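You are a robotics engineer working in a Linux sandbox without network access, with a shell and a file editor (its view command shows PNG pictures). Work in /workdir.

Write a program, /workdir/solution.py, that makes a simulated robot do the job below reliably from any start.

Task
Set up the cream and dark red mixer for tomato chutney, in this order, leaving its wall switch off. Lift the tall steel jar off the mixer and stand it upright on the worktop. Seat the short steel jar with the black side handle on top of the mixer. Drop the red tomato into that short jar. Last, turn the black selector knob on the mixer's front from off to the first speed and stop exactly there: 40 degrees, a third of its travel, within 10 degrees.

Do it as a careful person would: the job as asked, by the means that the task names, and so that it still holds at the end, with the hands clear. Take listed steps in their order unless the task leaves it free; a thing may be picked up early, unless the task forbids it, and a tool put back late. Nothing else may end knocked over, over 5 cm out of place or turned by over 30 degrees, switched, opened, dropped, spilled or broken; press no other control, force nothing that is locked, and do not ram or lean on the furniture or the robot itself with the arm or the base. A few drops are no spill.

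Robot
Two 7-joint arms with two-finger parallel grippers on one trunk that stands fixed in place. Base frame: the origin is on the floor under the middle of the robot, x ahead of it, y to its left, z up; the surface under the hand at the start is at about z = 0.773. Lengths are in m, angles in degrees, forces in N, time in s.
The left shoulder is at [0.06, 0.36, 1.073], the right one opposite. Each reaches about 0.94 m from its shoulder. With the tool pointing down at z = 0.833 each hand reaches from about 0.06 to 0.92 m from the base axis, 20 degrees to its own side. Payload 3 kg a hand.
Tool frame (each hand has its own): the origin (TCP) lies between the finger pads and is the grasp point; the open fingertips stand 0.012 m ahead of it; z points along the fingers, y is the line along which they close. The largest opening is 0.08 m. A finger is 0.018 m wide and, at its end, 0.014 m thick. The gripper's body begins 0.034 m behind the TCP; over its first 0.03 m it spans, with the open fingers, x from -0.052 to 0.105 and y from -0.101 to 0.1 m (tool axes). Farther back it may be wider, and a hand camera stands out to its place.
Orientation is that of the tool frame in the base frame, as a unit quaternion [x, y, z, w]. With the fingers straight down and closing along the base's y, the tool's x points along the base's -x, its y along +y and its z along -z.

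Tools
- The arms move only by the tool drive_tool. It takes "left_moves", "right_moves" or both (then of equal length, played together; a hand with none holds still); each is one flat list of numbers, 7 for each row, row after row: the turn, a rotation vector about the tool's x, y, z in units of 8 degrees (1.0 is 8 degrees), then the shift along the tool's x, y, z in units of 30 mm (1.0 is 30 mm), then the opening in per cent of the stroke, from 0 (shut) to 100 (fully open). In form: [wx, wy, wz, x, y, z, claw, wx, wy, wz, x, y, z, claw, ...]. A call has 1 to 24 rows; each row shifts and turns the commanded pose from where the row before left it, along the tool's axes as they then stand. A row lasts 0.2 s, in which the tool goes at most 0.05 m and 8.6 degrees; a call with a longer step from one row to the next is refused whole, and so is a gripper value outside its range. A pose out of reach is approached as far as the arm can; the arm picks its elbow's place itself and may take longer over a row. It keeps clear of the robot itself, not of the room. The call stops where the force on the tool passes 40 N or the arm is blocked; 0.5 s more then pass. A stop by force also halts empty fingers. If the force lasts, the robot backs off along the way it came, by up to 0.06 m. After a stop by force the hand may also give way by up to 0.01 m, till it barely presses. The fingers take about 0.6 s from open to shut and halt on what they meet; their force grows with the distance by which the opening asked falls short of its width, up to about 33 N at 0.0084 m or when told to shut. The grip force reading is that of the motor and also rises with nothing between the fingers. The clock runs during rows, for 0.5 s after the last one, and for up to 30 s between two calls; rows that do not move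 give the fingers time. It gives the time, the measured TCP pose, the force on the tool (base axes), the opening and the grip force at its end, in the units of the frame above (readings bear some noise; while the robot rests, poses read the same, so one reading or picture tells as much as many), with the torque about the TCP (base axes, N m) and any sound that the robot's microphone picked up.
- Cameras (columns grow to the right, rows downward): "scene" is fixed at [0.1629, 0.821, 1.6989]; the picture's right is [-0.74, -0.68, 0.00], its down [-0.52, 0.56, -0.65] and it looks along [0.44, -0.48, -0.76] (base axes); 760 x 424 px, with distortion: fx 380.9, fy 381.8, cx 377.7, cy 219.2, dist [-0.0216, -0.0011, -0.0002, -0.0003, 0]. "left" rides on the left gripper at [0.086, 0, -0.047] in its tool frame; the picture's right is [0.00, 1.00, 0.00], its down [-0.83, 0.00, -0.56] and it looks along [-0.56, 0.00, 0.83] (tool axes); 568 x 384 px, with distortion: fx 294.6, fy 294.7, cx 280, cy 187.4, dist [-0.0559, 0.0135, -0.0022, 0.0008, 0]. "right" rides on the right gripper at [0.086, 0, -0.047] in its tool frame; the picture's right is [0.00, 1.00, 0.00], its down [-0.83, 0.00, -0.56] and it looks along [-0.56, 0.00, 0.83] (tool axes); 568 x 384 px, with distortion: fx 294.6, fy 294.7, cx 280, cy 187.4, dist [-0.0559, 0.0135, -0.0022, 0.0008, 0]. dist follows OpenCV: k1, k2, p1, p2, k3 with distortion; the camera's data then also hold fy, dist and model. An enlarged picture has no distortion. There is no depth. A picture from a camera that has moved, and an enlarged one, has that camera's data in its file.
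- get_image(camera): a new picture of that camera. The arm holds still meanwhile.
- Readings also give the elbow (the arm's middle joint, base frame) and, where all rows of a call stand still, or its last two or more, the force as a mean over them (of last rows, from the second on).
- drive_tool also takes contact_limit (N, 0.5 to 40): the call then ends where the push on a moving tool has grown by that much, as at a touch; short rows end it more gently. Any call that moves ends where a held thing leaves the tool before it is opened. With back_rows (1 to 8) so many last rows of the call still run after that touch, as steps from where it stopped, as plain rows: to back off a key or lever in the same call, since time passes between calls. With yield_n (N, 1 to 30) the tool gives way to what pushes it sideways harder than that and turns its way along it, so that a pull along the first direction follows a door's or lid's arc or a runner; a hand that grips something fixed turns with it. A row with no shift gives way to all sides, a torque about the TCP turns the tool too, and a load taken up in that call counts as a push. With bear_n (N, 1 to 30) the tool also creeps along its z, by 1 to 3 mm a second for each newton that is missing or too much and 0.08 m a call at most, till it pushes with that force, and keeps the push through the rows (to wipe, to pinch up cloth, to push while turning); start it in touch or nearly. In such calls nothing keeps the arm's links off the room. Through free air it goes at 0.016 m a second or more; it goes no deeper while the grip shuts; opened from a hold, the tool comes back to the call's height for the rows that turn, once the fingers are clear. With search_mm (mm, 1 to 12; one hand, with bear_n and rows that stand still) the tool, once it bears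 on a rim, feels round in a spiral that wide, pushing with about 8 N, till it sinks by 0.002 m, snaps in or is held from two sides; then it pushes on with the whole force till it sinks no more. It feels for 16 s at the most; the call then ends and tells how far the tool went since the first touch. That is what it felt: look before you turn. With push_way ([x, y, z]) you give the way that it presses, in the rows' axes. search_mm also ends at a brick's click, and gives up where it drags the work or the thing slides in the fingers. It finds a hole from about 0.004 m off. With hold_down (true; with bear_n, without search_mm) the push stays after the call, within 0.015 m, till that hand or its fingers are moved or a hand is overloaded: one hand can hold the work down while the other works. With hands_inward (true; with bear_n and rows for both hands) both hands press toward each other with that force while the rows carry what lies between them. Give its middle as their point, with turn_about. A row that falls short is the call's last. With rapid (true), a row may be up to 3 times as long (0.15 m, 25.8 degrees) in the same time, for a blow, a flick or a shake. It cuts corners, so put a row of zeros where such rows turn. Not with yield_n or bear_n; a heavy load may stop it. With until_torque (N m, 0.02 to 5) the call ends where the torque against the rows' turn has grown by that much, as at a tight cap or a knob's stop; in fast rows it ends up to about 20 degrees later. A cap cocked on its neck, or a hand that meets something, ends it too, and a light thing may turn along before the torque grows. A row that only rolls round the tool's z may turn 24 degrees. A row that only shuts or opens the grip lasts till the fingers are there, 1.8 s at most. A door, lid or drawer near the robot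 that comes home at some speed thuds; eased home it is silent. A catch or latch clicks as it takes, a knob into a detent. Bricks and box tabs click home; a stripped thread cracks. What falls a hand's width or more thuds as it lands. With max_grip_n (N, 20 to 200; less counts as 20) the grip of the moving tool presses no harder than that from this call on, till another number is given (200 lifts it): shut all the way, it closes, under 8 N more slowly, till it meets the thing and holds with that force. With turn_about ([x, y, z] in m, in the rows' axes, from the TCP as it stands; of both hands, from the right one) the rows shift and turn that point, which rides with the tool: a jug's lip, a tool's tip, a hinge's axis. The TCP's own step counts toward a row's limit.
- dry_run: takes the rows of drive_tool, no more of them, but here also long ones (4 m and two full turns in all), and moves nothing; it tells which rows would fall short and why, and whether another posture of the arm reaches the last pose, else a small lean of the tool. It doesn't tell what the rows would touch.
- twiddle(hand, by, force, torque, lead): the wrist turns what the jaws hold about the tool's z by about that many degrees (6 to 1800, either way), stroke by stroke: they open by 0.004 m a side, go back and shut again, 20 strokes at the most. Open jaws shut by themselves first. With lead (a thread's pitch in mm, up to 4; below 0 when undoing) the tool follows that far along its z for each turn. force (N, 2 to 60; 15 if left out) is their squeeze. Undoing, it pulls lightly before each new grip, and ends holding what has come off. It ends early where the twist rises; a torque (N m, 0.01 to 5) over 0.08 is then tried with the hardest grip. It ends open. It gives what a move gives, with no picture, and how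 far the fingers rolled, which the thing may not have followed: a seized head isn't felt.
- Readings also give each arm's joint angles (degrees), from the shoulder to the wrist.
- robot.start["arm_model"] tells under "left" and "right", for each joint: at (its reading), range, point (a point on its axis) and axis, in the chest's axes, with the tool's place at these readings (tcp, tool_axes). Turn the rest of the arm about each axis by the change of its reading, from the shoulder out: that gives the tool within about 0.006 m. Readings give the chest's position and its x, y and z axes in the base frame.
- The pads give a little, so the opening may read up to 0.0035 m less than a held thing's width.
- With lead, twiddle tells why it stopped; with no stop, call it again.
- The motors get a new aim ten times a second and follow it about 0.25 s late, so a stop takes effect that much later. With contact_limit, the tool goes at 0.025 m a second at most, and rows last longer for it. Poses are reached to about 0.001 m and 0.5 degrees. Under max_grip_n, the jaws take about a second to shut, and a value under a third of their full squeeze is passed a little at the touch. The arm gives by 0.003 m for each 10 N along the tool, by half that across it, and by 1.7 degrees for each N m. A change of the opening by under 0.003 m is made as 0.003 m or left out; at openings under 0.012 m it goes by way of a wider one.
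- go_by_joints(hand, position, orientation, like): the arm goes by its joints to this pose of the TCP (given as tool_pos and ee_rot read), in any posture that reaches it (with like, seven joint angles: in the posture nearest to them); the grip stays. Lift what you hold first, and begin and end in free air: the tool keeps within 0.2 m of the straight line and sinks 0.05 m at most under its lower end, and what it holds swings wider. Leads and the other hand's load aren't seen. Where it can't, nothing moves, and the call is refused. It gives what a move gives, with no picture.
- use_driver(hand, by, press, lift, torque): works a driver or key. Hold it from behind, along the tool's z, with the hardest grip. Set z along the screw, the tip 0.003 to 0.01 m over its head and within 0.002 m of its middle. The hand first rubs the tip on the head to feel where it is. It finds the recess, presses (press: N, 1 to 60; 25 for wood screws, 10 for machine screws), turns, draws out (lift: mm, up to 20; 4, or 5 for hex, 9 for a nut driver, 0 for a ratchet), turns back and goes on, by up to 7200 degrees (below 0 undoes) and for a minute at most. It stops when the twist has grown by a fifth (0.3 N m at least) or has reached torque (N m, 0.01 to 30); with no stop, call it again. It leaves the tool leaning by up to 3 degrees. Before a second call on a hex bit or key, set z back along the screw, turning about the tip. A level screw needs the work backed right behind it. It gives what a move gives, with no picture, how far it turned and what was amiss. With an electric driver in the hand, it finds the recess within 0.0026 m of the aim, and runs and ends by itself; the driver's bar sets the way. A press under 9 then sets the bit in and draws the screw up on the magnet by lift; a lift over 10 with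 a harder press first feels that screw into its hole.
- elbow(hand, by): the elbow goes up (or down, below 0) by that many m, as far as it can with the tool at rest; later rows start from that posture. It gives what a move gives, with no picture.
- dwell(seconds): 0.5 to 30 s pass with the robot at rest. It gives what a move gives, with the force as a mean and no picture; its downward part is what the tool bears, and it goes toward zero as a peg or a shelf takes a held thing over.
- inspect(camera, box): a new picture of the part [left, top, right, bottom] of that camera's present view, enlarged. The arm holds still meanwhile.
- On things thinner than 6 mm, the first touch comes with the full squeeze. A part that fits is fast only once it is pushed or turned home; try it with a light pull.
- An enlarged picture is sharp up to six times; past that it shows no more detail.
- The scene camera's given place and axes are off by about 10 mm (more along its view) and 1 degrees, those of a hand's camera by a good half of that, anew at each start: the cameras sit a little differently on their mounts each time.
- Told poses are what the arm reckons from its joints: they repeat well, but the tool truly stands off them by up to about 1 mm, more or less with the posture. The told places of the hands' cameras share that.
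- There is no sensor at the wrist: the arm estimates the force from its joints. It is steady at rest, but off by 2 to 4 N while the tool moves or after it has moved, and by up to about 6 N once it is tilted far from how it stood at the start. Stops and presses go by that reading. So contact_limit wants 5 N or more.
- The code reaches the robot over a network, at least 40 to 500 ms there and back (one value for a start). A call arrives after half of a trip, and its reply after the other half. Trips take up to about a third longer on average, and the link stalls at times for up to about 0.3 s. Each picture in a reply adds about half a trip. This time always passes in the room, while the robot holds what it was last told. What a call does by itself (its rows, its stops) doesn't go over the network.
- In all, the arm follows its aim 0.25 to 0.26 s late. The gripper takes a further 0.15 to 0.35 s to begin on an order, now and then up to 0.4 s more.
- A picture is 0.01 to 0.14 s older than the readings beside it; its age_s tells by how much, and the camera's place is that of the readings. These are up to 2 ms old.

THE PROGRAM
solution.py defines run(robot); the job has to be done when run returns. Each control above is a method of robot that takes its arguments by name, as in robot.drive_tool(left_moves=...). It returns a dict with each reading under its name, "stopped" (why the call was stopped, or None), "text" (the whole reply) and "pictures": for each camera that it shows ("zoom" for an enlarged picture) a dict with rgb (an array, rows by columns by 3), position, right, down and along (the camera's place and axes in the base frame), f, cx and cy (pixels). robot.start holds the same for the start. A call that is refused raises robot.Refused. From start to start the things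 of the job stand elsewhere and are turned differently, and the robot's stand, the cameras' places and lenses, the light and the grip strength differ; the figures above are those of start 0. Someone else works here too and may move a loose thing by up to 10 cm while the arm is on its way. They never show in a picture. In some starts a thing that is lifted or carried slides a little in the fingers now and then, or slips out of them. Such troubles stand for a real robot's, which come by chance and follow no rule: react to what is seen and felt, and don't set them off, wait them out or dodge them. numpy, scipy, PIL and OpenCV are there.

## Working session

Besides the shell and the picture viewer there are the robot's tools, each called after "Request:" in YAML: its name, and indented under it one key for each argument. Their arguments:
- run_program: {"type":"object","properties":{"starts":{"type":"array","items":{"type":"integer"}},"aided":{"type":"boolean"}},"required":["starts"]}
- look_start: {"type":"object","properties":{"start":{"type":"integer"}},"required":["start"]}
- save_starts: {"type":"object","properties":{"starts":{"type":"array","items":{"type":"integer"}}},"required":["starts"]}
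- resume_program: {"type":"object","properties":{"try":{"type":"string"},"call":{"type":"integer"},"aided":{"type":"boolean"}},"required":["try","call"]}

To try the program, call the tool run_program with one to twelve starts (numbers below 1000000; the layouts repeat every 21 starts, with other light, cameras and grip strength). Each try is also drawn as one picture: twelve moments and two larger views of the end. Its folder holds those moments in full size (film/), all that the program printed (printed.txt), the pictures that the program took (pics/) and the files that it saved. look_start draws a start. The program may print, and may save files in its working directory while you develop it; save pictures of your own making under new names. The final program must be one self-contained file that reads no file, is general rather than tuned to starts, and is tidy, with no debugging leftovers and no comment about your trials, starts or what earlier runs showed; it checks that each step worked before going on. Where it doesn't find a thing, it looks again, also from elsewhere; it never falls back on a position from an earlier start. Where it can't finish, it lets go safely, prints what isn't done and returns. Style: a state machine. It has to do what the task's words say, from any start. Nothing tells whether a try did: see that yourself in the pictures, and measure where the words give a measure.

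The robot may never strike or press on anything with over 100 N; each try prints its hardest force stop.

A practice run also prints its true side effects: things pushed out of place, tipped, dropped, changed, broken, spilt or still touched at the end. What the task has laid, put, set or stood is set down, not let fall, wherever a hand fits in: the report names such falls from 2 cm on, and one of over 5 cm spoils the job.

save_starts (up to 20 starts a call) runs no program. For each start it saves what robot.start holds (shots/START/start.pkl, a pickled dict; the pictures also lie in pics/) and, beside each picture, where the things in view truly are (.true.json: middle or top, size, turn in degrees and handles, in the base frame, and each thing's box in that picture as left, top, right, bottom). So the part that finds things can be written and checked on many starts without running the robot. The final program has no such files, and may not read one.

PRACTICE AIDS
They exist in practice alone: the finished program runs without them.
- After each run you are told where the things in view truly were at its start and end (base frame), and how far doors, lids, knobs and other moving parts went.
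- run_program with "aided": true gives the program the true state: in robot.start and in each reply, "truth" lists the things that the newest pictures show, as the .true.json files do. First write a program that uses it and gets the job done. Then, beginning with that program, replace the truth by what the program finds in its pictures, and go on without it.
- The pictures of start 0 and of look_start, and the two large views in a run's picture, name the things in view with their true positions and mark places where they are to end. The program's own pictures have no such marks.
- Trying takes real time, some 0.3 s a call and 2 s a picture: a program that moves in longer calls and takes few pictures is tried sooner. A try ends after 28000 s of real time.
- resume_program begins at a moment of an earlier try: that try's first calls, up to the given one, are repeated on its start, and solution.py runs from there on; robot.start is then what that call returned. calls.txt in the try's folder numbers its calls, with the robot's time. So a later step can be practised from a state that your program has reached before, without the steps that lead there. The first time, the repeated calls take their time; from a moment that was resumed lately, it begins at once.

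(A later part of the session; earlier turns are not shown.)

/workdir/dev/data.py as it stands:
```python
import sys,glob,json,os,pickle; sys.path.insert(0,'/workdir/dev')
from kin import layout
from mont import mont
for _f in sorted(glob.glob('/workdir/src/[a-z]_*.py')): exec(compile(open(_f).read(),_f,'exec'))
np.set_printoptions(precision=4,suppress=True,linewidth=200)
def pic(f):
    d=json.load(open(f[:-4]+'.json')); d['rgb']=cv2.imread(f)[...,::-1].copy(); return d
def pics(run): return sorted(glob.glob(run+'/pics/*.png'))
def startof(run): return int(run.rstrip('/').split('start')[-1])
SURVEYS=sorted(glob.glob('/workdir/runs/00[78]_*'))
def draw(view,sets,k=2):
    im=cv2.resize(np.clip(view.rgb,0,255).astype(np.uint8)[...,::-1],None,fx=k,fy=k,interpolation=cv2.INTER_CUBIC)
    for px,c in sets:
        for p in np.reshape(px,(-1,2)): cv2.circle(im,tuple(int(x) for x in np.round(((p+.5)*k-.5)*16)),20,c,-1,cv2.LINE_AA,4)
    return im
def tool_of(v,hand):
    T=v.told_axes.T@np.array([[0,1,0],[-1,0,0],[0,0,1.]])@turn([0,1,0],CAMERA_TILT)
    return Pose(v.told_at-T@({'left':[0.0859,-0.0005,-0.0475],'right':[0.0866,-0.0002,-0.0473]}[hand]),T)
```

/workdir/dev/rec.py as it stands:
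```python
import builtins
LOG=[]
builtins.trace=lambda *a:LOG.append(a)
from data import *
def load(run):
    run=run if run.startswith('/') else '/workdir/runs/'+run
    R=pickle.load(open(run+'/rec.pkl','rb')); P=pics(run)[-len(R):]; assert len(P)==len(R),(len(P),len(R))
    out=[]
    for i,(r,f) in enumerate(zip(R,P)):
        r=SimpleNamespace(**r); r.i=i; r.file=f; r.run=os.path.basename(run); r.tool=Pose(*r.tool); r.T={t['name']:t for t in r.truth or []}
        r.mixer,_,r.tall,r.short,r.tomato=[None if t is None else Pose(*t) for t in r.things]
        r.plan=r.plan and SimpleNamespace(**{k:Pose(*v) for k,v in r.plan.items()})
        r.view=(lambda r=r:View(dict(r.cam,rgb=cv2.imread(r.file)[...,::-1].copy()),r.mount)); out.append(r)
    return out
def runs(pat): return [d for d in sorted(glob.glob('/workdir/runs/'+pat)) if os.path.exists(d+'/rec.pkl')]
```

Request:
run_program:
  starts: [452,453,454,455,456,457,458,459,460,461]

```text
start 452: the program ran to its end; ended at 336 s after 155 calls; force stops 0; side effects: none; picture: runs/070_start452/film.png
truly, at the start (base frame, m): tall mixer jar middle [0.908, -0.376, 1.012], turned 2.0 degrees; main worktop top [0.653, 0.414, 0.767], turned 2.0 degrees; small mixer jar middle [0.539, -0.416, 0.82], turned 129.0 degrees; mixer jar seat top [0.884, -0.377, 0.927], turned 2.0 degrees; ripe tomato middle [0.386, -0.273, 0.785], turned 144.0 degrees; mixer speed knob middle [0.772, -0.382, 0.835], turned to 0.0 degrees (shut 0.0, open 120.0); puri press lid middle [0.683, 0.088, 0.891], turned to 110.0 degrees (shut 0.0, open 110.0); brass mortar middle [0.651, -0.056, 0.81], turned 2.0 degrees; small mixer jar lid middle [0.465, 0.107, 0.788], turned 2.0 degrees; kadhi ladle middle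 [0.99, 0.067, 1.242], turned -88.0 degrees; brass pestle middle [0.762, -0.082, 0.854], turned 2.0 degrees; puri press lever middle [0.674, 0.39, 0.943], turned to 120.0 degrees (shut 0.0, open 120.0)
truly, at the end (base frame, m): tall mixer jar middle [0.533, -0.156, 0.852], turned -17.0 degrees; main worktop top [0.653, 0.414, 0.767], turned 2.0 degrees; small mixer jar middle [0.864, -0.391, 0.98], turned -145.0 degrees; mixer jar seat top [0.884, -0.377, 0.927], turned 2.0 degrees; ripe tomato middle [0.893, -0.393, 0.978], turned -102.0 degrees; mixer speed knob middle [0.772, -0.382, 0.835], turned to 39.4 degrees (shut 0.0, open 120.0); mixer grinder middle [0.884, -0.377, 0.858], turned -88.0 degrees; mixer grinder plug middle [1.047, -0.511, 0.942], turned -88.0 degrees; peppercorn cup middle [0.828, -0.199, 0.805], turned 8.0 degrees; tall mixer jar lid middle [0.51, -0.148, 0.958], turned -17.0 degrees; mixer wall switch middle [1.044, -0.591, 0.946], turned to -11.0 degrees (shut -11.0, open 11.0); mixer grinder cord middle [1.027, -0.468, 0.803]; brass pestle middle [0.762, -0.082, 0.854], turned 2.0 degrees
truly, parts that move: mixer speed knob turns from 0 (shut) to 120 (open) degrees: 0 at the start, 0 to 39.4 on the way, 39.4 at the end; puri press lid turns from 0 (shut) to 110 (open) degrees: 110 at the start, 110 to 110 on the way, 110 at the end; puri press lever turns from 0 (shut) to 120 (open) degrees: 120 at the start, 120 to 120 on the way, 120 at the end; mixer wall switch turns from -11 (shut) to 11 (open) degrees: -11 at the start, -11 to -11 on the way, -11 at the end; coconut scraper crank turns from 0 (shut) to 360 (open) degrees: -0.4 at the start, -0.4 to -0.4 on the way, -0.4 at the end; top ladle drawer slides from 0 (shut) to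 430 (open) mm: 76 at the start, 76 to 76 on the way, 76 at the end; mixer coupler turns from 0 (shut) to 360 (open) degrees: 0 at the start, 0 to 0 on the way, 0 at the end

start 453: the program ran to its end; ended at 389 s after 192 calls; force stops 0; side effects: none; picture: runs/070_start453/film.png
truly, at the start (base frame, m): tall mixer jar middle [0.919, -0.123, 1.022], turned 4.0 degrees; main worktop top [0.644, 0.661, 0.777], turned 4.0 degrees; small mixer jar middle [0.517, 0.0, 0.829], turned -146.0 degrees; mixer jar seat top [0.894, -0.125, 0.937], turned 4.0 degrees; ripe tomato middle [0.472, -0.138, 0.795], turned 94.0 degrees; mixer speed knob middle [0.783, -0.132, 0.845], turned to 0.0 degrees (shut 0.0, open 120.0); puri press lid middle [0.682, 0.335, 0.901], turned to 110.0 degrees (shut 0.0, open 110.0); kadhi ladle middle [0.99, 0.322, 1.251], turned -86.0 degrees; brass pestle middle [0.766, 0.168, 0.864], turned 4.0 degrees; brass mortar middle [0.654, 0.191, 0.82], turned 4.0 degrees; tall mixer jar lid middle [0.894, -0.125, 1.128], turned 4.0 degrees; pressure cooker lid middle [0.66, -0.487, 1.072], turned 154.0 degrees; flour sieve middle [0.981, 0.439, 1.307], turned -86.0 degrees; peeled chikoo middle [0.768, 0.304, 0.8], turned 1.0 degrees
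truly, at the end (base frame, m): tall mixer jar middle [0.431, 0.182, 0.862], turned 44.0 degrees; main worktop top [0.644, 0.661, 0.777], turned 4.0 degrees; small mixer jar middle [0.872, -0.133, 0.989], turned -169.0 degrees; mixer jar seat top [0.894, -0.125, 0.937], turned 4.0 degrees; ripe tomato middle [0.911, -0.14, 0.998], turned -141.0 degrees; mixer speed knob middle [0.783, -0.132, 0.845], turned to 39.6 degrees (shut 0.0, open 120.0); mixer grinder middle [0.894, -0.125, 0.868], turned -86.0 degrees; peppercorn cup middle [0.834, 0.052, 0.815], turned 9.0 degrees; mixer grinder plug middle [1.061, -0.255, 0.952], turned -86.0 degrees; pressure cooker lid middle [0.66, -0.487, 1.072], turned 154.0 degrees; brass pestle middle [0.766, 0.168, 0.864], turned 4.0 degrees; pressure cooker middle [0.671, -0.492, 0.974], turned 154.0 degrees; mixer wall switch middle [1.06, -0.335, 0.956], turned to -11.0 degrees (shut -11.0, open 11.0); mixer grinder cord middle [1.04, -0.212, 0.813]; brass mortar middle [0.654, 0.191, 0.82], turned 4.0 degrees
truly, parts that move: mixer speed knob turns from 0 (shut) to 120 (open) degrees: 0 at the start, 0 to 39.6 on the way, 39.6 at the end; puri press lid turns from 0 (shut) to 110 (open) degrees: 110 at the start, 110 to 110 on the way, 110 at the end; mixer wall switch turns from -11 (shut) to 11 (open) degrees: -11 at the start, -11 to -11 on the way, -11 at the end; coconut scraper crank turns from 0 (shut) to 360 (open) degrees: -0.4 at the start, -0.4 to -0.4 on the way, -0.4 at the end; mixer coupler turns from 0 (shut) to 360 (open) degrees: 0 at the start, 0 to 0 on the way, 0 at the end
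Setback in take_tomato: a move was stopped

start 454: the program ran to its end; ended at 371 s after 154 calls; force stops 0; side effects: none; picture: runs/070_start454/film.png
truly, at the start (base frame, m): tall mixer jar middle [0.833, -0.376, 1.029], turned -1.0 degrees; main worktop top [0.628, 0.429, 0.783], turned -1.0 degrees; small mixer jar middle [0.512, -0.166, 0.836], turned 175.0 degrees; mixer jar seat top [0.808, -0.375, 0.943], turned -1.0 degrees; ripe tomato middle [0.439, -0.302, 0.801], turned 110.0 degrees; mixer speed knob middle [0.697, -0.373, 0.851], turned to 0.0 degrees (shut 0.0, open 120.0); puri press lid middle [0.637, 0.102, 0.907], turned to 110.0 degrees (shut 0.0, open 110.0); kadhi ladle middle [0.942, 0.061, 1.258], turned -91.0 degrees; flour sieve middle [0.944, 0.178, 1.313], turned -91.0 degrees; brass mortar middle [0.597, -0.04, 0.826], turned -1.0 degrees; puri press lever middle [0.648, 0.404, 0.96], turned to 120.0 degrees (shut 0.0, open 120.0); brass pestle middle [0.706, -0.073, 0.871], turned -1.0 degrees; tall mixer jar lid middle [0.808, -0.375, 1.135], turned -1.0 degrees; bhaji masher middle [0.946, 0.296, 1.266], turned -91.0 degrees
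truly, at the end (base frame, m): tall mixer jar middle [0.426, -0.493, 0.869], turned -20.0 degrees; main worktop top [0.628, 0.429, 0.783], turned -1.0 degrees; small mixer jar middle [0.793, -0.392, 0.996], turned -134.0 degrees; mixer jar seat top [0.808, -0.376, 0.943], turned -1.0 degrees; ripe tomato middle [0.825, -0.389, 0.997], turned 64.0 degrees; mixer speed knob middle [0.697, -0.373, 0.851], turned to 40.7 degrees (shut 0.0, open 120.0); mixer grinder middle [0.808, -0.376, 0.874], turned -91.0 degrees; tall mixer jar lid middle [0.403, -0.484, 0.975], turned -20.0 degrees; peppercorn cup middle [0.764, -0.194, 0.821], turned 4.0 degrees; mixer grinder plug middle [0.963, -0.519, 0.958], turned -91.0 degrees; mixer wall switch middle [0.955, -0.599, 0.963], turned to -11.0 degrees (shut -11.0, open 11.0); brass pestle middle [0.706, -0.073, 0.871], turned -1.0 degrees; mixer grinder cord middle [0.945, -0.475, 0.819]; brass mortar middle [0.597, -0.04, 0.826], turned -1.0 degrees
truly, parts that move: mixer speed knob turns from 0 (shut) to 120 (open) degrees: 0 at the start, 0 to 40.8 on the way, 40.7 at the end; puri press lid turns from 0 (shut) to 110 (open) degrees: 110 at the start, 110 to 110 on the way, 110 at the end; puri press lever turns from 0 (shut) to 120 (open) degrees: 120 at the start, 120 to 120 on the way, 120 at the end; mixer wall switch turns from -11 (shut) to 11 (open) degrees: -11 at the start, -11 to -11 on the way, -11 at the end; coconut scraper crank turns from 0 (shut) to 360 (open) degrees: -0.4 at the start, -0.4 to -0.4 on the way, -0.4 at the end; mixer coupler turns from 0 (shut) to 360 (open) degrees: 0 at the start, 0 to 0 on the way, 0 at the end

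start 455: the program ran to its end; ended at 338 s after 156 calls; force stops 0; side effects: none; picture: runs/070_start455/film.png
truly, at the start (base frame, m): tall mixer jar middle [0.831, -0.166, 1.015], turned -4.0 degrees; main worktop top [0.668, 0.649, 0.769], turned -4.0 degrees; small mixer jar middle [0.552, -0.055, 0.822], turned 85.0 degrees; mixer jar seat top [0.806, -0.165, 0.929], turned -4.0 degrees; ripe tomato middle [0.391, 0.169, 0.787], turned 42.0 degrees; mixer speed knob middle [0.695, -0.156, 0.837], turned to 0.0 degrees (shut 0.0, open 120.0); kadhi ladle middle [0.963, 0.265, 1.244], turned -94.0 degrees; flour sieve middle [0.971, 0.382, 1.299], turned -94.0 degrees; pressure cooker lid middle [0.524, -0.49, 1.065], turned 146.0 degrees; puri press lid middle [0.661, 0.321, 0.893], turned to 110.0 degrees (shut 0.0, open 110.0); tall mixer jar lid middle [0.806, -0.165, 1.121], turned -4.0 degrees; pressure cooker middle [0.534, -0.497, 0.967], turned 146.0 degrees; brass pestle middle [0.72, 0.143, 0.857], turned -4.0 degrees; bhaji masher middle [0.978, 0.499, 1.252], turned -94.0 degrees; coconut scraper crank middle [0.921, 0.207, 0.909], turned to -0.4 degrees (shut 0.0, open 360.0); brass mortar middle [0.612, 0.181, 0.812], turned -4.0 degrees
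truly, at the end (base frame, m): tall mixer jar middle [0.395, 0.017, 0.855], turned 30.0 degrees; main worktop top [0.668, 0.649, 0.769], turned -4.0 degrees; small mixer jar middle [0.797, -0.141, 0.982], turned 110.0 degrees; mixer jar seat top [0.806, -0.165, 0.929], turned -4.0 degrees; mixer speed knob middle [0.695, -0.157, 0.837], turned to 40.7 degrees (shut 0.0, open 120.0); mixer grinder middle [0.806, -0.165, 0.86], turned -94.0 degrees; peppercorn cup middle [0.771, 0.019, 0.807], turned 1.0 degrees; mixer grinder plug middle [0.953, -0.316, 0.944], turned -94.0 degrees; tall mixer jar lid middle [0.374, 0.005, 0.961], turned 30.0 degrees; pressure cooker lid middle [0.524, -0.49, 1.065], turned 146.0 degrees; brass pestle middle [0.72, 0.143, 0.857], turned -4.0 degrees; mixer wall switch middle [0.941, -0.396, 0.949], turned to -11.0 degrees (shut -11.0, open 11.0); pressure cooker middle [0.534, -0.497, 0.967], turned 146.0 degrees; mixer grinder cord middle [0.938, -0.271, 0.805]; brass mortar middle [0.612, 0.181, 0.812], turned -4.0 degrees
truly, parts that move: mixer speed knob turns from 0 (shut) to 120 (open) degrees: 0 at the start, 0 to 41.6 on the way, 40.7 at the end; puri press lid turns from 0 (shut) to 110 (open) degrees: 110 at the start, 110 to 110 on the way, 110 at the end; coconut scraper crank turns from 0 (shut) to 360 (open) degrees: -0.4 at the start, -0.4 to -0.4 on the way, -0.4 at the end; mixer wall switch turns from -11 (shut) to 11 (open) degrees: -11 at the start, -11 to -11 on the way, -11 at the end; mixer coupler turns from 0 (shut) to 360 (open) degrees: 0 at the start, 0 to 0 on the way, 0 at the end

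start 456: the program ran to its end; ended at 462 s after 181 calls; force stops 0; side effects: none; picture: runs/070_start456/film.png
truly, at the start (base frame, m): tall mixer jar middle [0.898, 0.043, 1.029], turned 2.0 degrees; main worktop top [0.648, 0.835, 0.784], turned 2.0 degrees; small mixer jar middle [0.608, 0.147, 0.837], turned 96.0 degrees; ripe tomato middle [0.507, 0.367, 0.802], turned -99.0 degrees; mixer speed knob middle [0.762, 0.038, 0.852], turned to 0.0 degrees (shut 0.0, open 120.0); pressure cooker lid middle [0.628, -0.313, 1.08], turned 152.0 degrees; tall mixer jar lid middle [0.874, 0.042, 1.136], turned 2.0 degrees; pressure cooker middle [0.639, -0.318, 0.981], turned 152.0 degrees; puri press lid middle [0.676, 0.508, 0.908], turned to 110.0 degrees (shut 0.0, open 110.0)
truly, at the end (base frame, m): tall mixer jar middle [0.46, -0.096, 0.869], turned -11.0 degrees; main worktop top [0.648, 0.835, 0.784], turned 2.0 degrees; small mixer jar middle [0.893, 0.054, 0.997], turned 36.0 degrees; ripe tomato middle [0.887, 0.027, 0.997], turned -132.0 degrees; mixer speed knob middle [0.762, 0.038, 0.852], turned to 39.7 degrees (shut 0.0, open 120.0); mixer grinder middle [0.874, 0.042, 0.875], turned -88.0 degrees; tall mixer jar lid middle [0.436, -0.091, 0.976], turned -11.0 degrees; peppercorn cup middle [0.819, 0.22, 0.822], turned 7.0 degrees; mixer grinder plug middle [1.036, -0.093, 0.959], turned -88.0 degrees; pressure cooker lid middle [0.628, -0.313, 1.08], turned 152.0 degrees; brass pestle middle [0.754, 0.338, 0.872], turned 2.0 degrees; mixer wall switch middle [1.033, -0.173, 0.964], turned to -11.0 degrees (shut -11.0, open 11.0); pressure cooker middle [0.639, -0.318, 0.981], turned 152.0 degrees; mixer grinder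 cord middle [1.016, -0.05, 0.82]; brass mortar middle [0.643, 0.365, 0.827], turned 2.0 degrees
truly, parts that move: mixer speed knob turns from 0 (shut) to 120 (open) degrees: 0 at the start, 0 to 39.7 on the way, 39.7 at the end; puri press lid turns from 0 (shut) to 110 (open) degrees: 110 at the start, 110 to 110 on the way, 110 at the end; mixer wall switch turns from -11 (shut) to 11 (open) degrees: -11 at the start, -11 to -11 on the way, -11 at the end; coconut scraper crank turns from 0 (shut) to 360 (open) degrees: -0.4 at the start, -0.4 to -0.4 on the way, -0.4 at the end; top ladle drawer slides from 0 (shut) to 430 (open) mm: 0 at the start, 0 to 0 on the way, 0 at the end; mixer coupler turns from 0 (shut) to 360 (open) degrees: 0 at the start, 0 to 0 on the way, 0 at the end
Setback in take_tall_jar: a move was stopped

start 457: the program ran to its end; ended at 402 s after 272 calls; force stops 0; side effects: wet jar tipped; picture: runs/070_start457/film.png
truly, at the start (base frame, m): tall mixer jar middle [0.894, -0.362, 1.013], turned -1.0 degrees; main worktop top [0.685, 0.442, 0.767], turned -1.0 degrees; small mixer jar middle [0.639, -0.24, 0.82], turned -2.0 degrees; ripe tomato middle [0.425, -0.309, 0.785], turned 117.0 degrees; mixer speed knob middle [0.758, -0.36, 0.835], turned to 0.0 degrees (shut 0.0, open 120.0); puri press lid middle [0.696, 0.114, 0.891], turned to 110.0 degrees (shut 0.0, open 110.0)
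truly, at the end (base frame, m): tall mixer jar middle [0.943, -0.375, 0.998], turned 20.0 degrees; main worktop top [0.685, 0.442, 0.767], turned -1.0 degrees; small mixer jar middle [0.639, -0.24, 0.82], turned -2.0 degrees; mixer jar seat top [0.87, -0.362, 0.927], turned -1.0 degrees; ripe tomato middle [0.425, -0.309, 0.785], turned 117.0 degrees; mixer speed knob middle [0.758, -0.36, 0.835], turned to 0.0 degrees (shut 0.0, open 120.0)
truly, parts that move: mixer speed knob turns from 0 (shut) to 120 (open) degrees: 0 at the start, 0 to 0 on the way, 0 at the end; puri press lid turns from 0 (shut) to 110 (open) degrees: 110 at the start, 110 to 110 on the way, 110 at the end; mixer wall switch turns from -11 (shut) to 11 (open) degrees: -11 at the start, -11 to -11 on the way, -11 at the end; coconut scraper crank turns from 0 (shut) to 360 (open) degrees: -0.4 at the start, -0.4 to -0.4 on the way, -0.4 at the end; mixer coupler turns from 0 (shut) to 360 (open) degrees: -5.8 at the start, -5.8 to -5.8 on the way, -5.8 at the end
Setback in take_tall_jar: a move was stopped
Setback in take_tall_jar: a move was stopped
Setback in choose_step: nothing was found to stand the tall jar on the worktop
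Setback in choose_step: nothing was found to stand the tall jar on the worktop
Setback in choose_step: nothing was found to stand the tall jar on the worktop
Setback in choose_step: nothing was found to stand the tall jar on the worktop
Setback in choose_step: nothing was found to stand the tall jar on the worktop
Setback in choose_step: nothing was found to stand the tall jar on the worktop
Setback in choose_step: nothing was found to stand the tall jar on the worktop
Setback in choose_step: nothing was found to stand the tall jar on the worktop
Setback in choose_step: nothing was found to stand the tall jar on the worktop
Setback in choose_step: nothing was found to stand the tall jar on the worktop
Setback in choose_step: nothing was found to stand the tall jar on the worktop
Setback in choose_step: nothing was found to stand the tall jar on the worktop
Not done: stand the tall jar on the worktop
Not done: seat the short jar on the mixer
Not done: drop the tomato into the short jar
Not done: turn the knob to the first speed

start 458: the program ran to its end; ended at 427 s after 189 calls; force stops 0; side effects: none; picture: runs/070_start458/film.png
truly, at the start (base frame, m): tall mixer jar middle [0.873, -0.059, 1.029], turned 7.0 degrees; main worktop top [0.559, 0.711, 0.784], turned 7.0 degrees; small mixer jar middle [0.439, 0.075, 0.837], turned -15.0 degrees; mixer jar seat top [0.849, -0.062, 0.944], turned 7.0 degrees; ripe tomato middle [0.496, -0.208, 0.802], turned 49.0 degrees; mixer speed knob middle [0.738, -0.074, 0.852], turned to 0.0 degrees (shut 0.0, open 120.0); puri press lid middle [0.614, 0.387, 0.908], turned to 110.0 degrees (shut 0.0, open 110.0); kadhi ladle middle [0.921, 0.39, 1.259], turned -83.0 degrees; tall mixer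 jar lid middle [0.849, -0.062, 1.136], turned 7.0 degrees; flour sieve middle [0.907, 0.506, 1.314], turned -83.0 degrees; brass pestle middle [0.706, 0.224, 0.872], turned 7.0 degrees; brass mortar middle [0.593, 0.241, 0.827], turned 7.0 degrees; pressure cooker lid middle [0.633, -0.435, 1.08], turned 157.0 degrees; coconut scraper crank middle [0.891, 0.325, 0.924], turned to -0.4 degrees (shut 0.0, open 360.0); peeled chikoo middle [0.701, 0.36, 0.807], turned 4.0 degrees; bhaji masher middle [0.892, 0.622, 1.267], turned -83.0 degrees
truly, at the end (base frame, m): tall mixer jar middle [0.351, 0.22, 0.869], turned 50.0 degrees; main worktop top [0.559, 0.711, 0.784], turned 7.0 degrees; small mixer jar middle [0.872, -0.057, 0.997], turned 16.0 degrees; mixer jar seat top [0.849, -0.062, 0.944], turned 7.0 degrees; mixer speed knob middle [0.738, -0.074, 0.852], turned to 39.7 degrees (shut 0.0, open 120.0); mixer grinder middle [0.849, -0.062, 0.875], turned -83.0 degrees; peppercorn cup middle [0.78, 0.112, 0.822], turned 12.0 degrees; mixer grinder plug middle [1.022, -0.183, 0.959], turned -83.0 degrees; pressure cooker lid middle [0.633, -0.435, 1.08], turned 157.0 degrees; brass pestle middle [0.706, 0.224, 0.872], turned 7.0 degrees; mixer wall switch middle [1.025, -0.263, 0.963], turned to -11.0 degrees (shut -11.0, open 11.0); pressure cooker middle [0.644, -0.44, 0.981], turned 157.0 degrees; mixer grinder cord middle [0.999, -0.141, 0.82]; brass mortar middle [0.593, 0.241, 0.827], turned 7.0 degrees
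truly, parts that move: mixer speed knob turns from 0 (shut) to 120 (open) degrees: 0 at the start, 0 to 39.7 on the way, 39.7 at the end; puri press lid turns from 0 (shut) to 110 (open) degrees: 110 at the start, 110 to 110 on the way, 110 at the end; coconut scraper crank turns from 0 (shut) to 360 (open) degrees: -0.4 at the start, -0.4 to -0.4 on the way, -0.4 at the end; mixer wall switch turns from -11 (shut) to 11 (open) degrees: -11 at the start, -11 to -11 on the way, -11 at the end; mixer coupler turns from 0 (shut) to 360 (open) degrees: -0 at the start, -0 to -0 on the way, -0 at the end; top ladle drawer slides from 0 (shut) to 430 (open) mm: 0 at the start, 0 to 0 on the way, 0 at the end
Setback in take_short_jar: a move was stopped

start 459: the program ran to its end; ended at 395 s after 155 calls; force stops 0; side effects: none; picture: runs/070_start459/film.png
truly, at the start (base frame, m): tall mixer jar middle [0.873, -0.141, 1.028], turned -1.0 degrees; main worktop top [0.666, 0.663, 0.783], turned -1.0 degrees; small mixer jar middle [0.634, -0.101, 0.835], turned 63.0 degrees; mixer jar seat top [0.849, -0.141, 0.943], turned -1.0 degrees; ripe tomato middle [0.432, 0.193, 0.801], turned -68.0 degrees; mixer speed knob middle [0.737, -0.138, 0.851], turned to 0.0 degrees (shut 0.0, open 120.0); tall mixer jar lid middle [0.849, -0.141, 1.134], turned -1.0 degrees; pressure cooker lid middle [0.584, -0.482, 1.078], turned 149.0 degrees; puri press lid middle [0.676, 0.336, 0.907], turned to 110.0 degrees (shut 0.0, open 110.0); brass mortar middle [0.636, 0.194, 0.826], turned -1.0 degrees; pressure cooker middle [0.595, -0.488, 0.98], turned 149.0 degrees; brass pestle middle [0.745, 0.161, 0.87], turned -1.0 degrees; mixer grinder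 middle [0.849, -0.141, 0.874], turned -91.0 degrees; small mixer jar lid middle [0.46, 0.368, 0.804], turned -1.0 degrees
truly, at the end (base frame, m): tall mixer jar middle [0.511, 0.051, 0.868], turned 11.0 degrees; main worktop top [0.666, 0.663, 0.783], turned -1.0 degrees; small mixer jar middle [0.851, -0.119, 0.995], turned 83.0 degrees; mixer jar seat top [0.849, -0.141, 0.943], turned -1.0 degrees; ripe tomato middle [0.869, -0.151, 0.998], turned 146.0 degrees; mixer speed knob middle [0.737, -0.138, 0.851], turned to 40.3 degrees (shut 0.0, open 120.0); mixer grinder middle [0.849, -0.141, 0.874], turned -91.0 degrees; tall mixer jar lid middle [0.487, 0.046, 0.974], turned 11.0 degrees; mixer grinder plug middle [1.004, -0.284, 0.958], turned -91.0 degrees; peppercorn cup middle [0.804, 0.04, 0.821], turned 4.0 degrees; pressure cooker lid middle [0.584, -0.482, 1.078], turned 149.0 degrees; mixer wall switch middle [0.996, -0.364, 0.962], turned to -11.0 degrees (shut -11.0, open 11.0); brass pestle middle [0.745, 0.161, 0.87], turned -1.0 degrees; pressure cooker middle [0.595, -0.488, 0.98], turned 149.0 degrees; mixer grinder cord middle [0.986, -0.24, 0.819]; brass mortar middle [0.636, 0.194, 0.826], turned -1.0 degrees
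truly, parts that move: mixer speed knob turns from 0 (shut) to 120 (open) degrees: 0 at the start, 0 to 40.3 on the way, 40.3 at the end; puri press lid turns from 0 (shut) to 110 (open) degrees: 110 at the start, 110 to 110 on the way, 110 at the end; mixer wall switch turns from -11 (shut) to 11 (open) degrees: -11 at the start, -11 to -11 on the way, -11 at the end; coconut scraper crank turns from 0 (shut) to 360 (open) degrees: -0.4 at the start, -0.4 to -0.4 on the way, -0.4 at the end; top ladle drawer slides from 0 (shut) to 430 (open) mm: 62 at the start, 62 to 62 on the way, 62 at the end; mixer coupler turns from 0 (shut) to 360 (open) degrees: -0 at the start, -0 to -0 on the way, -0 at the end

start 460: the program ran to its end; ended at 405 s after 155 calls; force stops 0; side effects: none; picture: runs/070_start460/film.png
truly, at the start (base frame, m): tall mixer jar middle [0.842, -0.204, 1.023], turned -2.0 degrees; main worktop top [0.651, 0.604, 0.778], turned -2.0 degrees; small mixer jar middle [0.539, -0.037, 0.83], turned -5.0 degrees; mixer jar seat top [0.818, -0.203, 0.937], turned -2.0 degrees; ripe tomato middle [0.319, 0.116, 0.796], turned 108.0 degrees; mixer speed knob middle [0.707, -0.199, 0.845], turned to 0.0 degrees (shut 0.0, open 120.0); tall mixer jar lid middle [0.818, -0.203, 1.129], turned -2.0 degrees; pressure cooker lid middle [0.547, -0.539, 1.073], turned 148.0 degrees; puri press lid middle [0.655, 0.276, 0.901], turned to 110.0 degrees (shut 0.0, open 110.0); pressure cooker middle [0.557, -0.545, 0.975], turned 148.0 degrees; brass mortar middle [0.612, 0.135, 0.82], turned -2.0 degrees; small mixer jar lid middle [0.439, 0.313, 0.798], turned -2.0 degrees; brass pestle middle [0.72, 0.101, 0.865], turned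 -2.0 degrees; mixer grinder middle [0.818, -0.203, 0.868], turned -92.0 degrees; mixer grinder plug middle [0.97, -0.35, 0.952], turned -92.0 degrees; mixer wall switch middle [0.961, -0.429, 0.957], turned to -11.0 degrees (shut -11.0, open 11.0)
truly, at the end (base frame, m): tall mixer jar middle [0.391, -0.256, 0.863], turned -38.0 degrees; main worktop top [0.651, 0.604, 0.778], turned -2.0 degrees; small mixer jar middle [0.841, -0.194, 0.99], turned 20.0 degrees; mixer jar seat top [0.818, -0.203, 0.937], turned -2.0 degrees; mixer speed knob middle [0.707, -0.199, 0.845], turned to 40.7 degrees (shut 0.0, open 120.0); mixer grinder middle [0.818, -0.203, 0.868], turned -92.0 degrees; tall mixer jar lid middle [0.372, -0.24, 0.969], turned -38.0 degrees; peppercorn cup middle [0.776, -0.021, 0.815], turned 3.0 degrees; mixer grinder plug middle [0.97, -0.35, 0.952], turned -92.0 degrees; pressure cooker lid middle [0.547, -0.539, 1.073], turned 148.0 degrees; brass pestle middle [0.72, 0.101, 0.865], turned -2.0 degrees; mixer wall switch middle [0.961, -0.429, 0.957], turned to -11.0 degrees (shut -11.0, open 11.0); pressure cooker middle [0.557, -0.545, 0.975], turned 148.0 degrees; mixer grinder cord middle [0.953, -0.305, 0.813]; brass mortar middle [0.612, 0.135, 0.82], turned -2.0 degrees
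truly, parts that move: mixer speed knob turns from 0 (shut) to 120 (open) degrees: 0 at the start, 0 to 40.7 on the way, 40.7 at the end; puri press lid turns from 0 (shut) to 110 (open) degrees: 110 at the start, 110 to 110 on the way, 110 at the end; mixer wall switch turns from -11 (shut) to 11 (open) degrees: -11 at the start, -11 to -11 on the way, -11 at the end; coconut scraper crank turns from 0 (shut) to 360 (open) degrees: -0.4 at the start, -0.4 to -0.4 on the way, -0.4 at the end; mixer coupler turns from 0 (shut) to 360 (open) degrees: -0 at the start, -0 to -0 on the way, -0 at the end; top ladle drawer slides from 0 (shut) to 430 (open) mm: 0 at the start, 0 to 0 on the way, 0 at the end; right pot cupboard door turns from 0 (shut) to 105 (open) degrees: 0 at the start, 0 to 0 on the way, 0 at the end

start 461: the program ran to its end; ended at 314 s after 155 calls; force stops 0; side effects: none; picture: runs/070_start461/film.png
truly, at the start (base frame, m): tall mixer jar middle [0.86, -0.006, 1.028], turned 5.0 degrees; main worktop top [0.568, 0.772, 0.783], turned 5.0 degrees; small mixer jar middle [0.506, -0.073, 0.836], turned -150.0 degrees; ripe tomato middle [0.59, 0.174, 0.801], turned -38.0 degrees; mixer speed knob middle [0.725, -0.018, 0.851], turned to 0.0 degrees (shut 0.0, open 120.0); pressure cooker lid middle [0.61, -0.376, 1.079], turned 155.0 degrees; pressure cooker middle [0.621, -0.381, 0.98], turned 155.0 degrees; tall mixer jar lid middle [0.836, -0.008, 1.135], turned 5.0 degrees; puri press lid middle [0.613, 0.447, 0.907], turned to 110.0 degrees (shut 0.0, open 110.0); kadhi ladle middle [0.921, 0.44, 1.258], turned -85.0 degrees; brass pestle middle [0.701, 0.281, 0.871], turned 5.0 degrees; flour sieve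 middle [0.91, 0.557, 1.313], turned -85.0 degrees; brass mortar middle [0.589, 0.302, 0.826], turned 5.0 degrees
truly, at the end (base frame, m): tall mixer jar middle [0.364, 0.286, 0.868], turned 46.0 degrees; main worktop top [0.568, 0.772, 0.783], turned 5.0 degrees; small mixer jar middle [0.835, -0.032, 0.996], turned -95.0 degrees; ripe tomato middle [0.855, -0.007, 1.0], turned -53.0 degrees; mixer speed knob middle [0.725, -0.019, 0.851], turned to 40.8 degrees (shut 0.0, open 120.0); mixer grinder middle [0.836, -0.009, 0.874], turned -85.0 degrees; peppercorn cup middle [0.772, 0.167, 0.821], turned 10.0 degrees; mixer grinder plug middle [1.005, -0.134, 0.958], turned -85.0 degrees; pressure cooker lid middle [0.61, -0.376, 1.079], turned 155.0 degrees; brass pestle middle [0.701, 0.281, 0.871], turned 5.0 degrees; mixer wall switch middle [1.006, -0.215, 0.963], turned to -11.0 degrees (shut -11.0, open 11.0); pressure cooker middle [0.621, -0.381, 0.98], turned 155.0 degrees; mixer grinder cord middle [0.983, -0.092, 0.819]; brass mortar middle [0.589, 0.302, 0.826], turned 5.0 degrees
truly, parts that move: mixer speed knob turns from 0 (shut) to 120 (open) degrees: 0 at the start, 0 to 40.8 on the way, 40.8 at the end; puri press lid turns from 0 (shut) to 110 (open) degrees: 110 at the start, 110 to 110 on the way, 110 at the end; mixer wall switch turns from -11 (shut) to 11 (open) degrees: -11 at the start, -11 to -11 on the way, -11 at the end; coconut scraper crank turns from 0 (shut) to 360 (open) degrees: -0.4 at the start, -0.4 to -0.4 on the way, -0.4 at the end; mixer coupler turns from 0 (shut) to 360 (open) degrees: -0 at the start, -0 to -0 on the way, -0 at the end; top ladle drawer slides from 0 (shut) to 430 (open) mm: 0 at the start,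 0 to 0 on the way, 0 at the end
```

```bash
cd /workdir && grep -n trace solution.py | head -3; sed -n 28,75p runs/070_start457/calls.txt | cut -c1-200 | tr '\n' ';'; ls runs/070_start457/pics | grep png | head -30 | tr '\n' ' '; ls -d runs/*start223
```

```text
268:    def trace(self, pose, edges):
324:        pixels, across = view.trace(pose, edges)
383:        pixels, across = view.trace(mixer.shifted(shifts[:, None]), mixer_borders(view, mixer))
28 25.6 s get_image;29 58.9 s go_by_joints;30 60.1 s drive_tool;31 64.5 s drive_tool;32 65.9 s drive_tool;33 67.9 s drive_tool;34 69.5 s drive_tool;35 71.5 s drive_tool;36 72.3 s drive_tool;37 73.7 s drive_tool;38 76.0 s go_by_joints;39 76.0 s get_image;40 77.7 s go_by_joints;41 77.8 s get_image;42 80.2 s go_by_joints;43 80.3 s get_image;44 82.3 s go_by_joints;45 82.4 s get_image;46 84.5 s go_by_joints;47 84.6 s get_image;48 86.7 s go_by_joints;49 86.8 s get_image;50 88.8 s go_by_joints;51 88.9 s get_image;52 90.5 s go_by_joints;53 90.8 s get_image;54 123.3 s go_by_joints;55 124.5 s drive_tool;56 128.9 s drive_tool;57 130.8 s drive_tool;58 132.7 s drive_tool;59 134.1 s drive_tool;60 136.1 s drive_tool;61 137.0 s drive_tool;62 138.4 s drive_tool;63 140.7 s go_by_joints;64 140.8 s get_image;65 142.5 s go_by_joints;66 142.6 s get_image;67 146.4 s go_by_joints;68 146.5 s get_image;69 148.4 s go_by_joints;70 148.5 s get_image;71 150.7 s go_by_joints;72 150.7 s get_image;73 152.2 s go_by_joints;74 152.3 s get_image;75 153.6 s go_by_joints;000_left.png 000_right.png 000_scene.png 001_right.png 002_left.png 006_right.png 007_zoom.png 009_right.png 010_zoom.png 013_right.png 014_zoom.png 016_right.png 018_right.png 021_right.png 023_right.png 025_right.png 027_right.png 030_right.png 032_right.png 046_right.png 049_right.png 051_right.png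 053_right.png 056_right.png 058_right.png 060_right.png 063_right.png 077_right.png 079_right.png 082_right.png runs/058_start223
runs/061_start223
```

View /workdir/runs/070_start457/film.png

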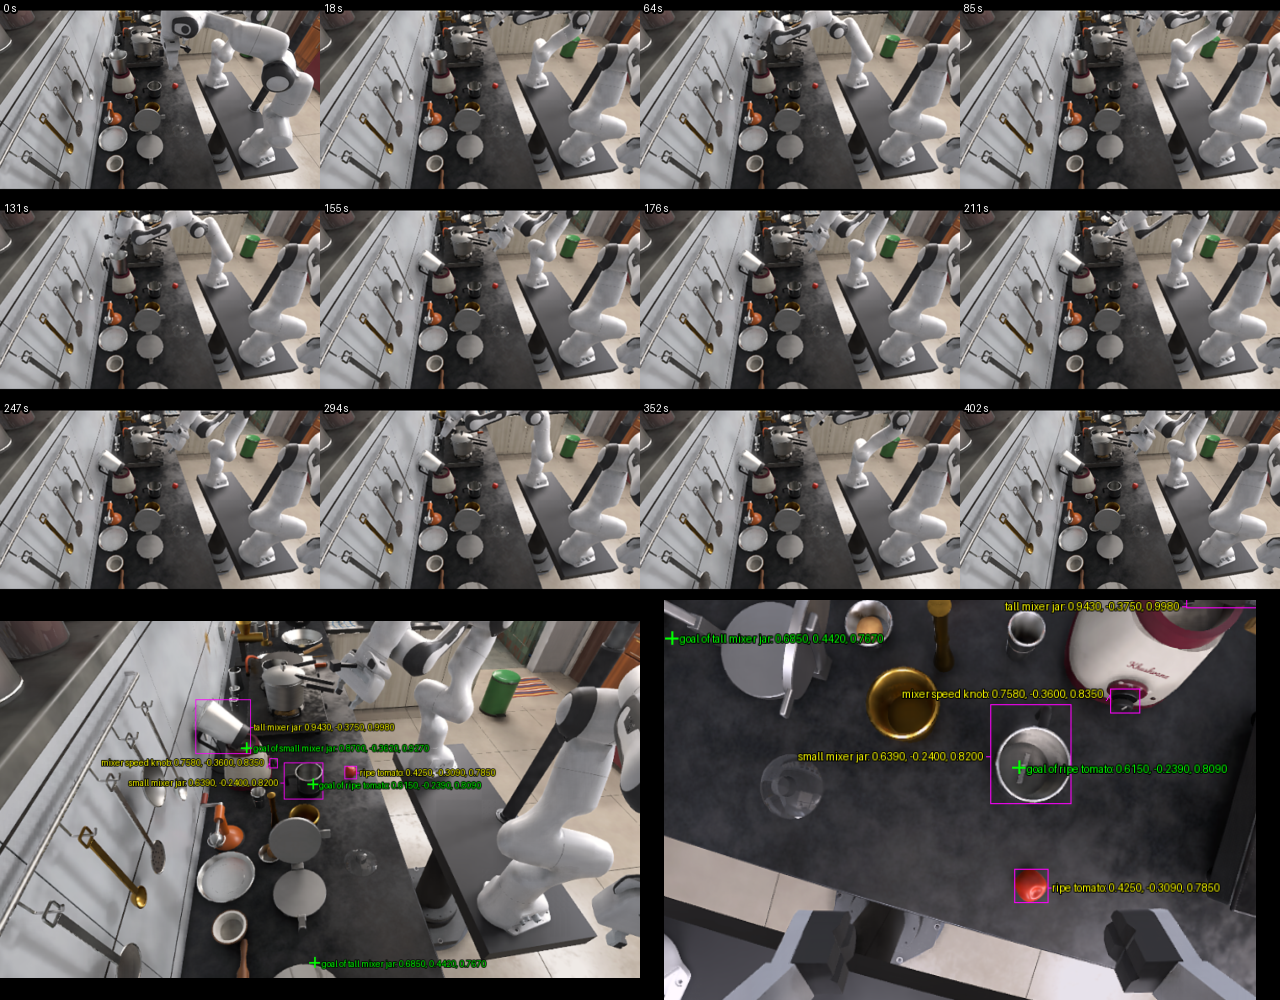

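```bash
cd /workdir/dev; cat > /tmp/z.py <<'E'
from rec import *
d='/workdir/runs/070_start457/pics/'
rows=[]
for names in (('016','046','077'),('018','049','079')):
    rows.append(np.hstack([cv2.resize(cv2.imread(d+n+'_right.png')[30:330,134:434],None,fx=1.4,fy=1.4,interpolation=cv2.INTER_CUBIC) for n in names]))
cv2.imwrite('/tmp/tj.png',np.vstack(rows))
E
PYTHONPATH=.:$PYTHONPATH python /tmp/z.py; cd ..; for f in $(grep -l "Setback in take_tall_jar\|Setback in stand_tall" runs/0[4-7]*/printed.txt); do echo $f $(grep -c "Setback in take_tall_jar\|Setback in stand_tall" $f); l=$(dirname $f)/log.txt; [ -f $l ] && awk '/^STATE/{s=$2} (s=="take_tall_jar"||s=="stand_tall_jar") && (/^plan /||/drive/||/SETB/)' $l | cut -c1-230 | sed 's/ q \[[^]]*\]//' | head -16; done
```

```text
runs/045_start10/printed.txt 1
plan stand the tall jar on the worktop 1440 -1.0707 25.5555 2.9619 [('grip', np.float64(75.0), np.float64(-107.0)), ('place', np.float64(75.0), np.float64(-58.0))]
  drive r t 45.3 [0.7892, -0.3167, 1.1899] F [-1.7, 1.5, -0.8] w 0.06 g 0.0 
  drive r t 49.7 [0.7888, -0.3162, 1.1325] F [-1.1, 0.7, 0.3] w 0.06 g 0.1 
  drive r t 51.0 [0.7888, -0.3162, 1.1325] F [-1.0, 0.6, 0.0] w 0.0336 g 37.2 
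  drive r t 53.2 [0.7886, -0.3164, 1.1898] F [-1.7, 1.2, -7.1] w 0.0336 g 36.5 
  drive r t 55.2 [0.703, -0.247, 1.1899] F [-0.1, 0.5, -0.6] w 0.0 g 28.0 ['stopped in row 7 (right hand): the held thing left the tool; the commanded pose is now the measured one']
SETBACK a move was stopped
runs/048_start79/printed.txt 1
plan stand the tall jar on the worktop 1440 -1.1225 11.4859 2.6726 [('grip', np.float64(65.0), np.float64(-110.0)), ('place', np.float64(65.0), np.float64(-126.0))]
  drive r t 54.7 [0.8707, -0.3627, 1.1917] F [2.6, -0.9, -0.9] w 0.0599 g 0.1 
  drive r t 59.3 [0.8708, -0.3627, 1.1349] F [1.5, 1.3, 0.4] w 0.0599 g 0.0 
  drive r t 61.0 [0.8704, -0.3622, 1.1344] F [1.8, 0.7, -1.3] w 0.0336 g 32.0 
  drive r t 62.7 [0.8697, -0.362, 1.1797] F [3.0, 0.5, -1.5] w 0.0 g 25.3 ['stopped in row 6 (right hand): the held thing left the tool; the commanded pose is now the measured one']
SETBACK a move was stopped
runs/051_start97/printed.txt 2
plan stand the tall jar on the worktop 1440 -1.2071 7.3577 2.4947 9.4592 [('grip', np.float64(75.0), np.float64(-111.0)), ('place', np.float64(75.0), np.float64(-130.0))]
  drive r t 47.5 [0.8081, -0.3757, 1.206] F [-0.5, 0.6, -1.3] w 0.06 g 0.0 
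  drive r t 51.8 [0.8075, -0.3756, 1.149] F [0.2, -1.5, 0.7] w 0.06 g 0.0 
  drive r t 53.7 [0.8079, -0.375, 1.1491] F [0.6, -0.9, 0.6] w 0.0334 g 32.5 
  drive r t 55.6 [0.8076, -0.3751, 1.2007] F [-0.8, -1.1, -0.8] w 0.0 g 25.9 ['stopped in row 7 (right hand): the held thing left the tool; the commanded pose is now the measured one']
SETBACK a move was stopped
plan stand the tall jar on the worktop 1440 -1.2672 6.332 1.2797 8.3622 [('grip', np.float64(75.0), np.float64(-91.0)), ('place', np.float64(75.0), np.float64(-110.0))]
  drive r t 102.0 [0.8065, -0.374, 1.2064] F [-0.5, -0.4, -0.2] w 0.0599 g 0.1 
  drive r t 106.4 [0.8061, -0.3736, 1.1492] F [-0.2, -0.4, 0.5] w 0.0599 g 0.0 
  drive r t 108.3 [0.8061, -0.3736, 1.1492] F [-0.2, -0.4, 0.5] w 0.0334 g 32.6 
  drive r t 110.5 [0.8066, -0.3738, 1.2057] F [0.8, -0.2, -6.6] w 0.0334 g 32.6 
  drive r t 112.3 [0.7305, -0.3954, 1.2051] F [-0.2, -0.9, -1.5] w 0.0 g 25.8 ['stopped in row 7 (right hand): the held thing left the tool; the commanded pose is now the measured one']
SETBACK a move was stopped
runs/058_start223/printed.txt 2
plan stand the tall jar on the worktop 1440 -1.2254 7.507 2.5257 9.4916 [('grip', np.float64(75.0), np.float64(-111.0)), ('place', np.float64(75.0), np.float64(-130.0))]
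  drive r t 68.7 [0.809, -0.3749, 1.2065] F [-0.5, 0.3, -0.5] w 0.0601 g 0.1 
  drive r t 73.3 [0.8094, -0.375, 1.1494] F [1.5, 2.1, 1.0] w 0.0601 g 0.0 
  drive r t 75.4 [0.809, -0.3757, 1.149] F [1.0, 1.2, 1.2] w 0.0335 g 31.1 
  drive r t 77.8 [0.8096, -0.3749, 1.2056] F [-0.9, 1.7, -6.4] w 0.0335 g 30.6 
  drive r t 80.2 [0.7038, -0.4044, 1.2055] F [2.4, -0.1, 1.4] w 0.0 g 22.6 ['stopped in row 8 (right hand): the held thing left the tool; the commanded pose is now the measured one']
SETBACK a move was stopped
plan stand the tall jar on the worktop 1440 -0.8159 10.4083 2.122 9.5408 [('grip', np.float64(85.0), np.float64(-112.0)), ('place', np.float64(85.0), np.float64(-131.0))]
  drive r t 140.2 [0.758, -0.3796, 1.2201] F [0.7, 0.4, -1.0] w 0.0601 g 0.0 
  drive r t 144.5 [0.7579, -0.38, 1.1704] F [0.9, 0.3, 0.0] w 0.0601 g 0.0 
  drive r t 147.0 [0.7578, -0.3803, 1.1705] F [1.1, 0.4, 0.0] w 0.0335 g 31.1 
  drive r t 149.2 [0.7584, -0.38, 1.2197] F [0.4, 1.6, -6.8] w 0.0335 g 31.3 
  drive r t 151.5 [0.6688, -0.4058, 1.2195] F [-1.2, -0.7, -0.3] w 0.0 g 23.6 ['heard: thud, thud', 'stopped in row 7 (right hand): the held thing left the tool; the commanded pose is now the measur
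SETBACK a move was stopped
runs/062_start321/printed.txt 1
plan stand the tall jar on the worktop 1440 -1.2211 24.873 3.8321 16.8452 [('grip', np.float64(55.0), np.float64(-88.0)), ('place', np.float64(55.0), np.float64(-79.0))]
  drive r t 67.2 [0.8363, -0.0519, 1.2014] F [-1.8, -0.5, 0.5] w 0.06 g 0.0 
  drive r t 71.8 [0.8361, -0.0515, 1.1442] F [-1.2, -2.9, 1.1] w 0.06 g 0.0 
  drive r t 74.0 [0.8357, -0.0516, 1.1452] F [-0.3, -1.2, 4.3] w 0.0342 g 39.7 
  drive r t 76.2 [0.8358, -0.0521, 1.2014] F [-1.4, -1.0, -0.3] w 0.0 g 30.9 ['stopped in row 8 (right hand): the held thing left the tool; the commanded pose is now the measured one']
SETBACK a move was stopped
plan stand the tall jar on the worktop 1440 -1.2081 25.3464 3.8123 16.918 [('grip', np.float64(45.0), np.float64(-89.0)), ('place', np.float64(45.0), np.float64(-79.0))]
  drive r t 134.6 [0.836, -0.055, 1.2012] F [-1.1, -1.2, -1.2] w 0.06 g 0.1 
  drive r t 139.1 [0.8357, -0.0548, 1.1448] F [-1.9, -1.3, -0.4] w 0.06 g 0.2 
  drive r t 141.5 [0.8354, -0.0542, 1.1447] F [-2.1, -0.8, -0.8] w 0.0339 g 39.5 
  drive r t 143.8 [0.8363, -0.055, 1.2009] F [-0.5, -1.0, -7.4] w 0.0339 g 40.1 
  drive r t 148.6 [0.5038, 0.1041, 1.2009] F [0.0, -1.0, -7.8] w 0.0339 g 39.3 
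  drive r t 153.2 [0.5039, 0.1046, 1.144] F [-1.7, -2.2, -5.4] w 0.0339 g 39.6 
  drive r t 157.7 [0.5038, 0.1051, 1.0874] F [-1.2, 1.1, -3.7] w 0.0339 g 39.5 
  drive r t 162.3 [0.5036, 0.1045, 1.0301] F [-0.4, -1.3, -5.6] w 0.0339 g 39.9 
  drive r t 166.2 [0.5037, 0.1049, 0.9856] F [-1.7, -1.5, -2.9] w 0.0339 g 39.6 ["stopped in row 15 (right hand): the force on the tool changed by as much as was asked; the commanded pose now lies 
runs/063_start428/printed.txt 1
runs/070_start456/printed.txt 1
runs/070_start457/printed.txt 2
```

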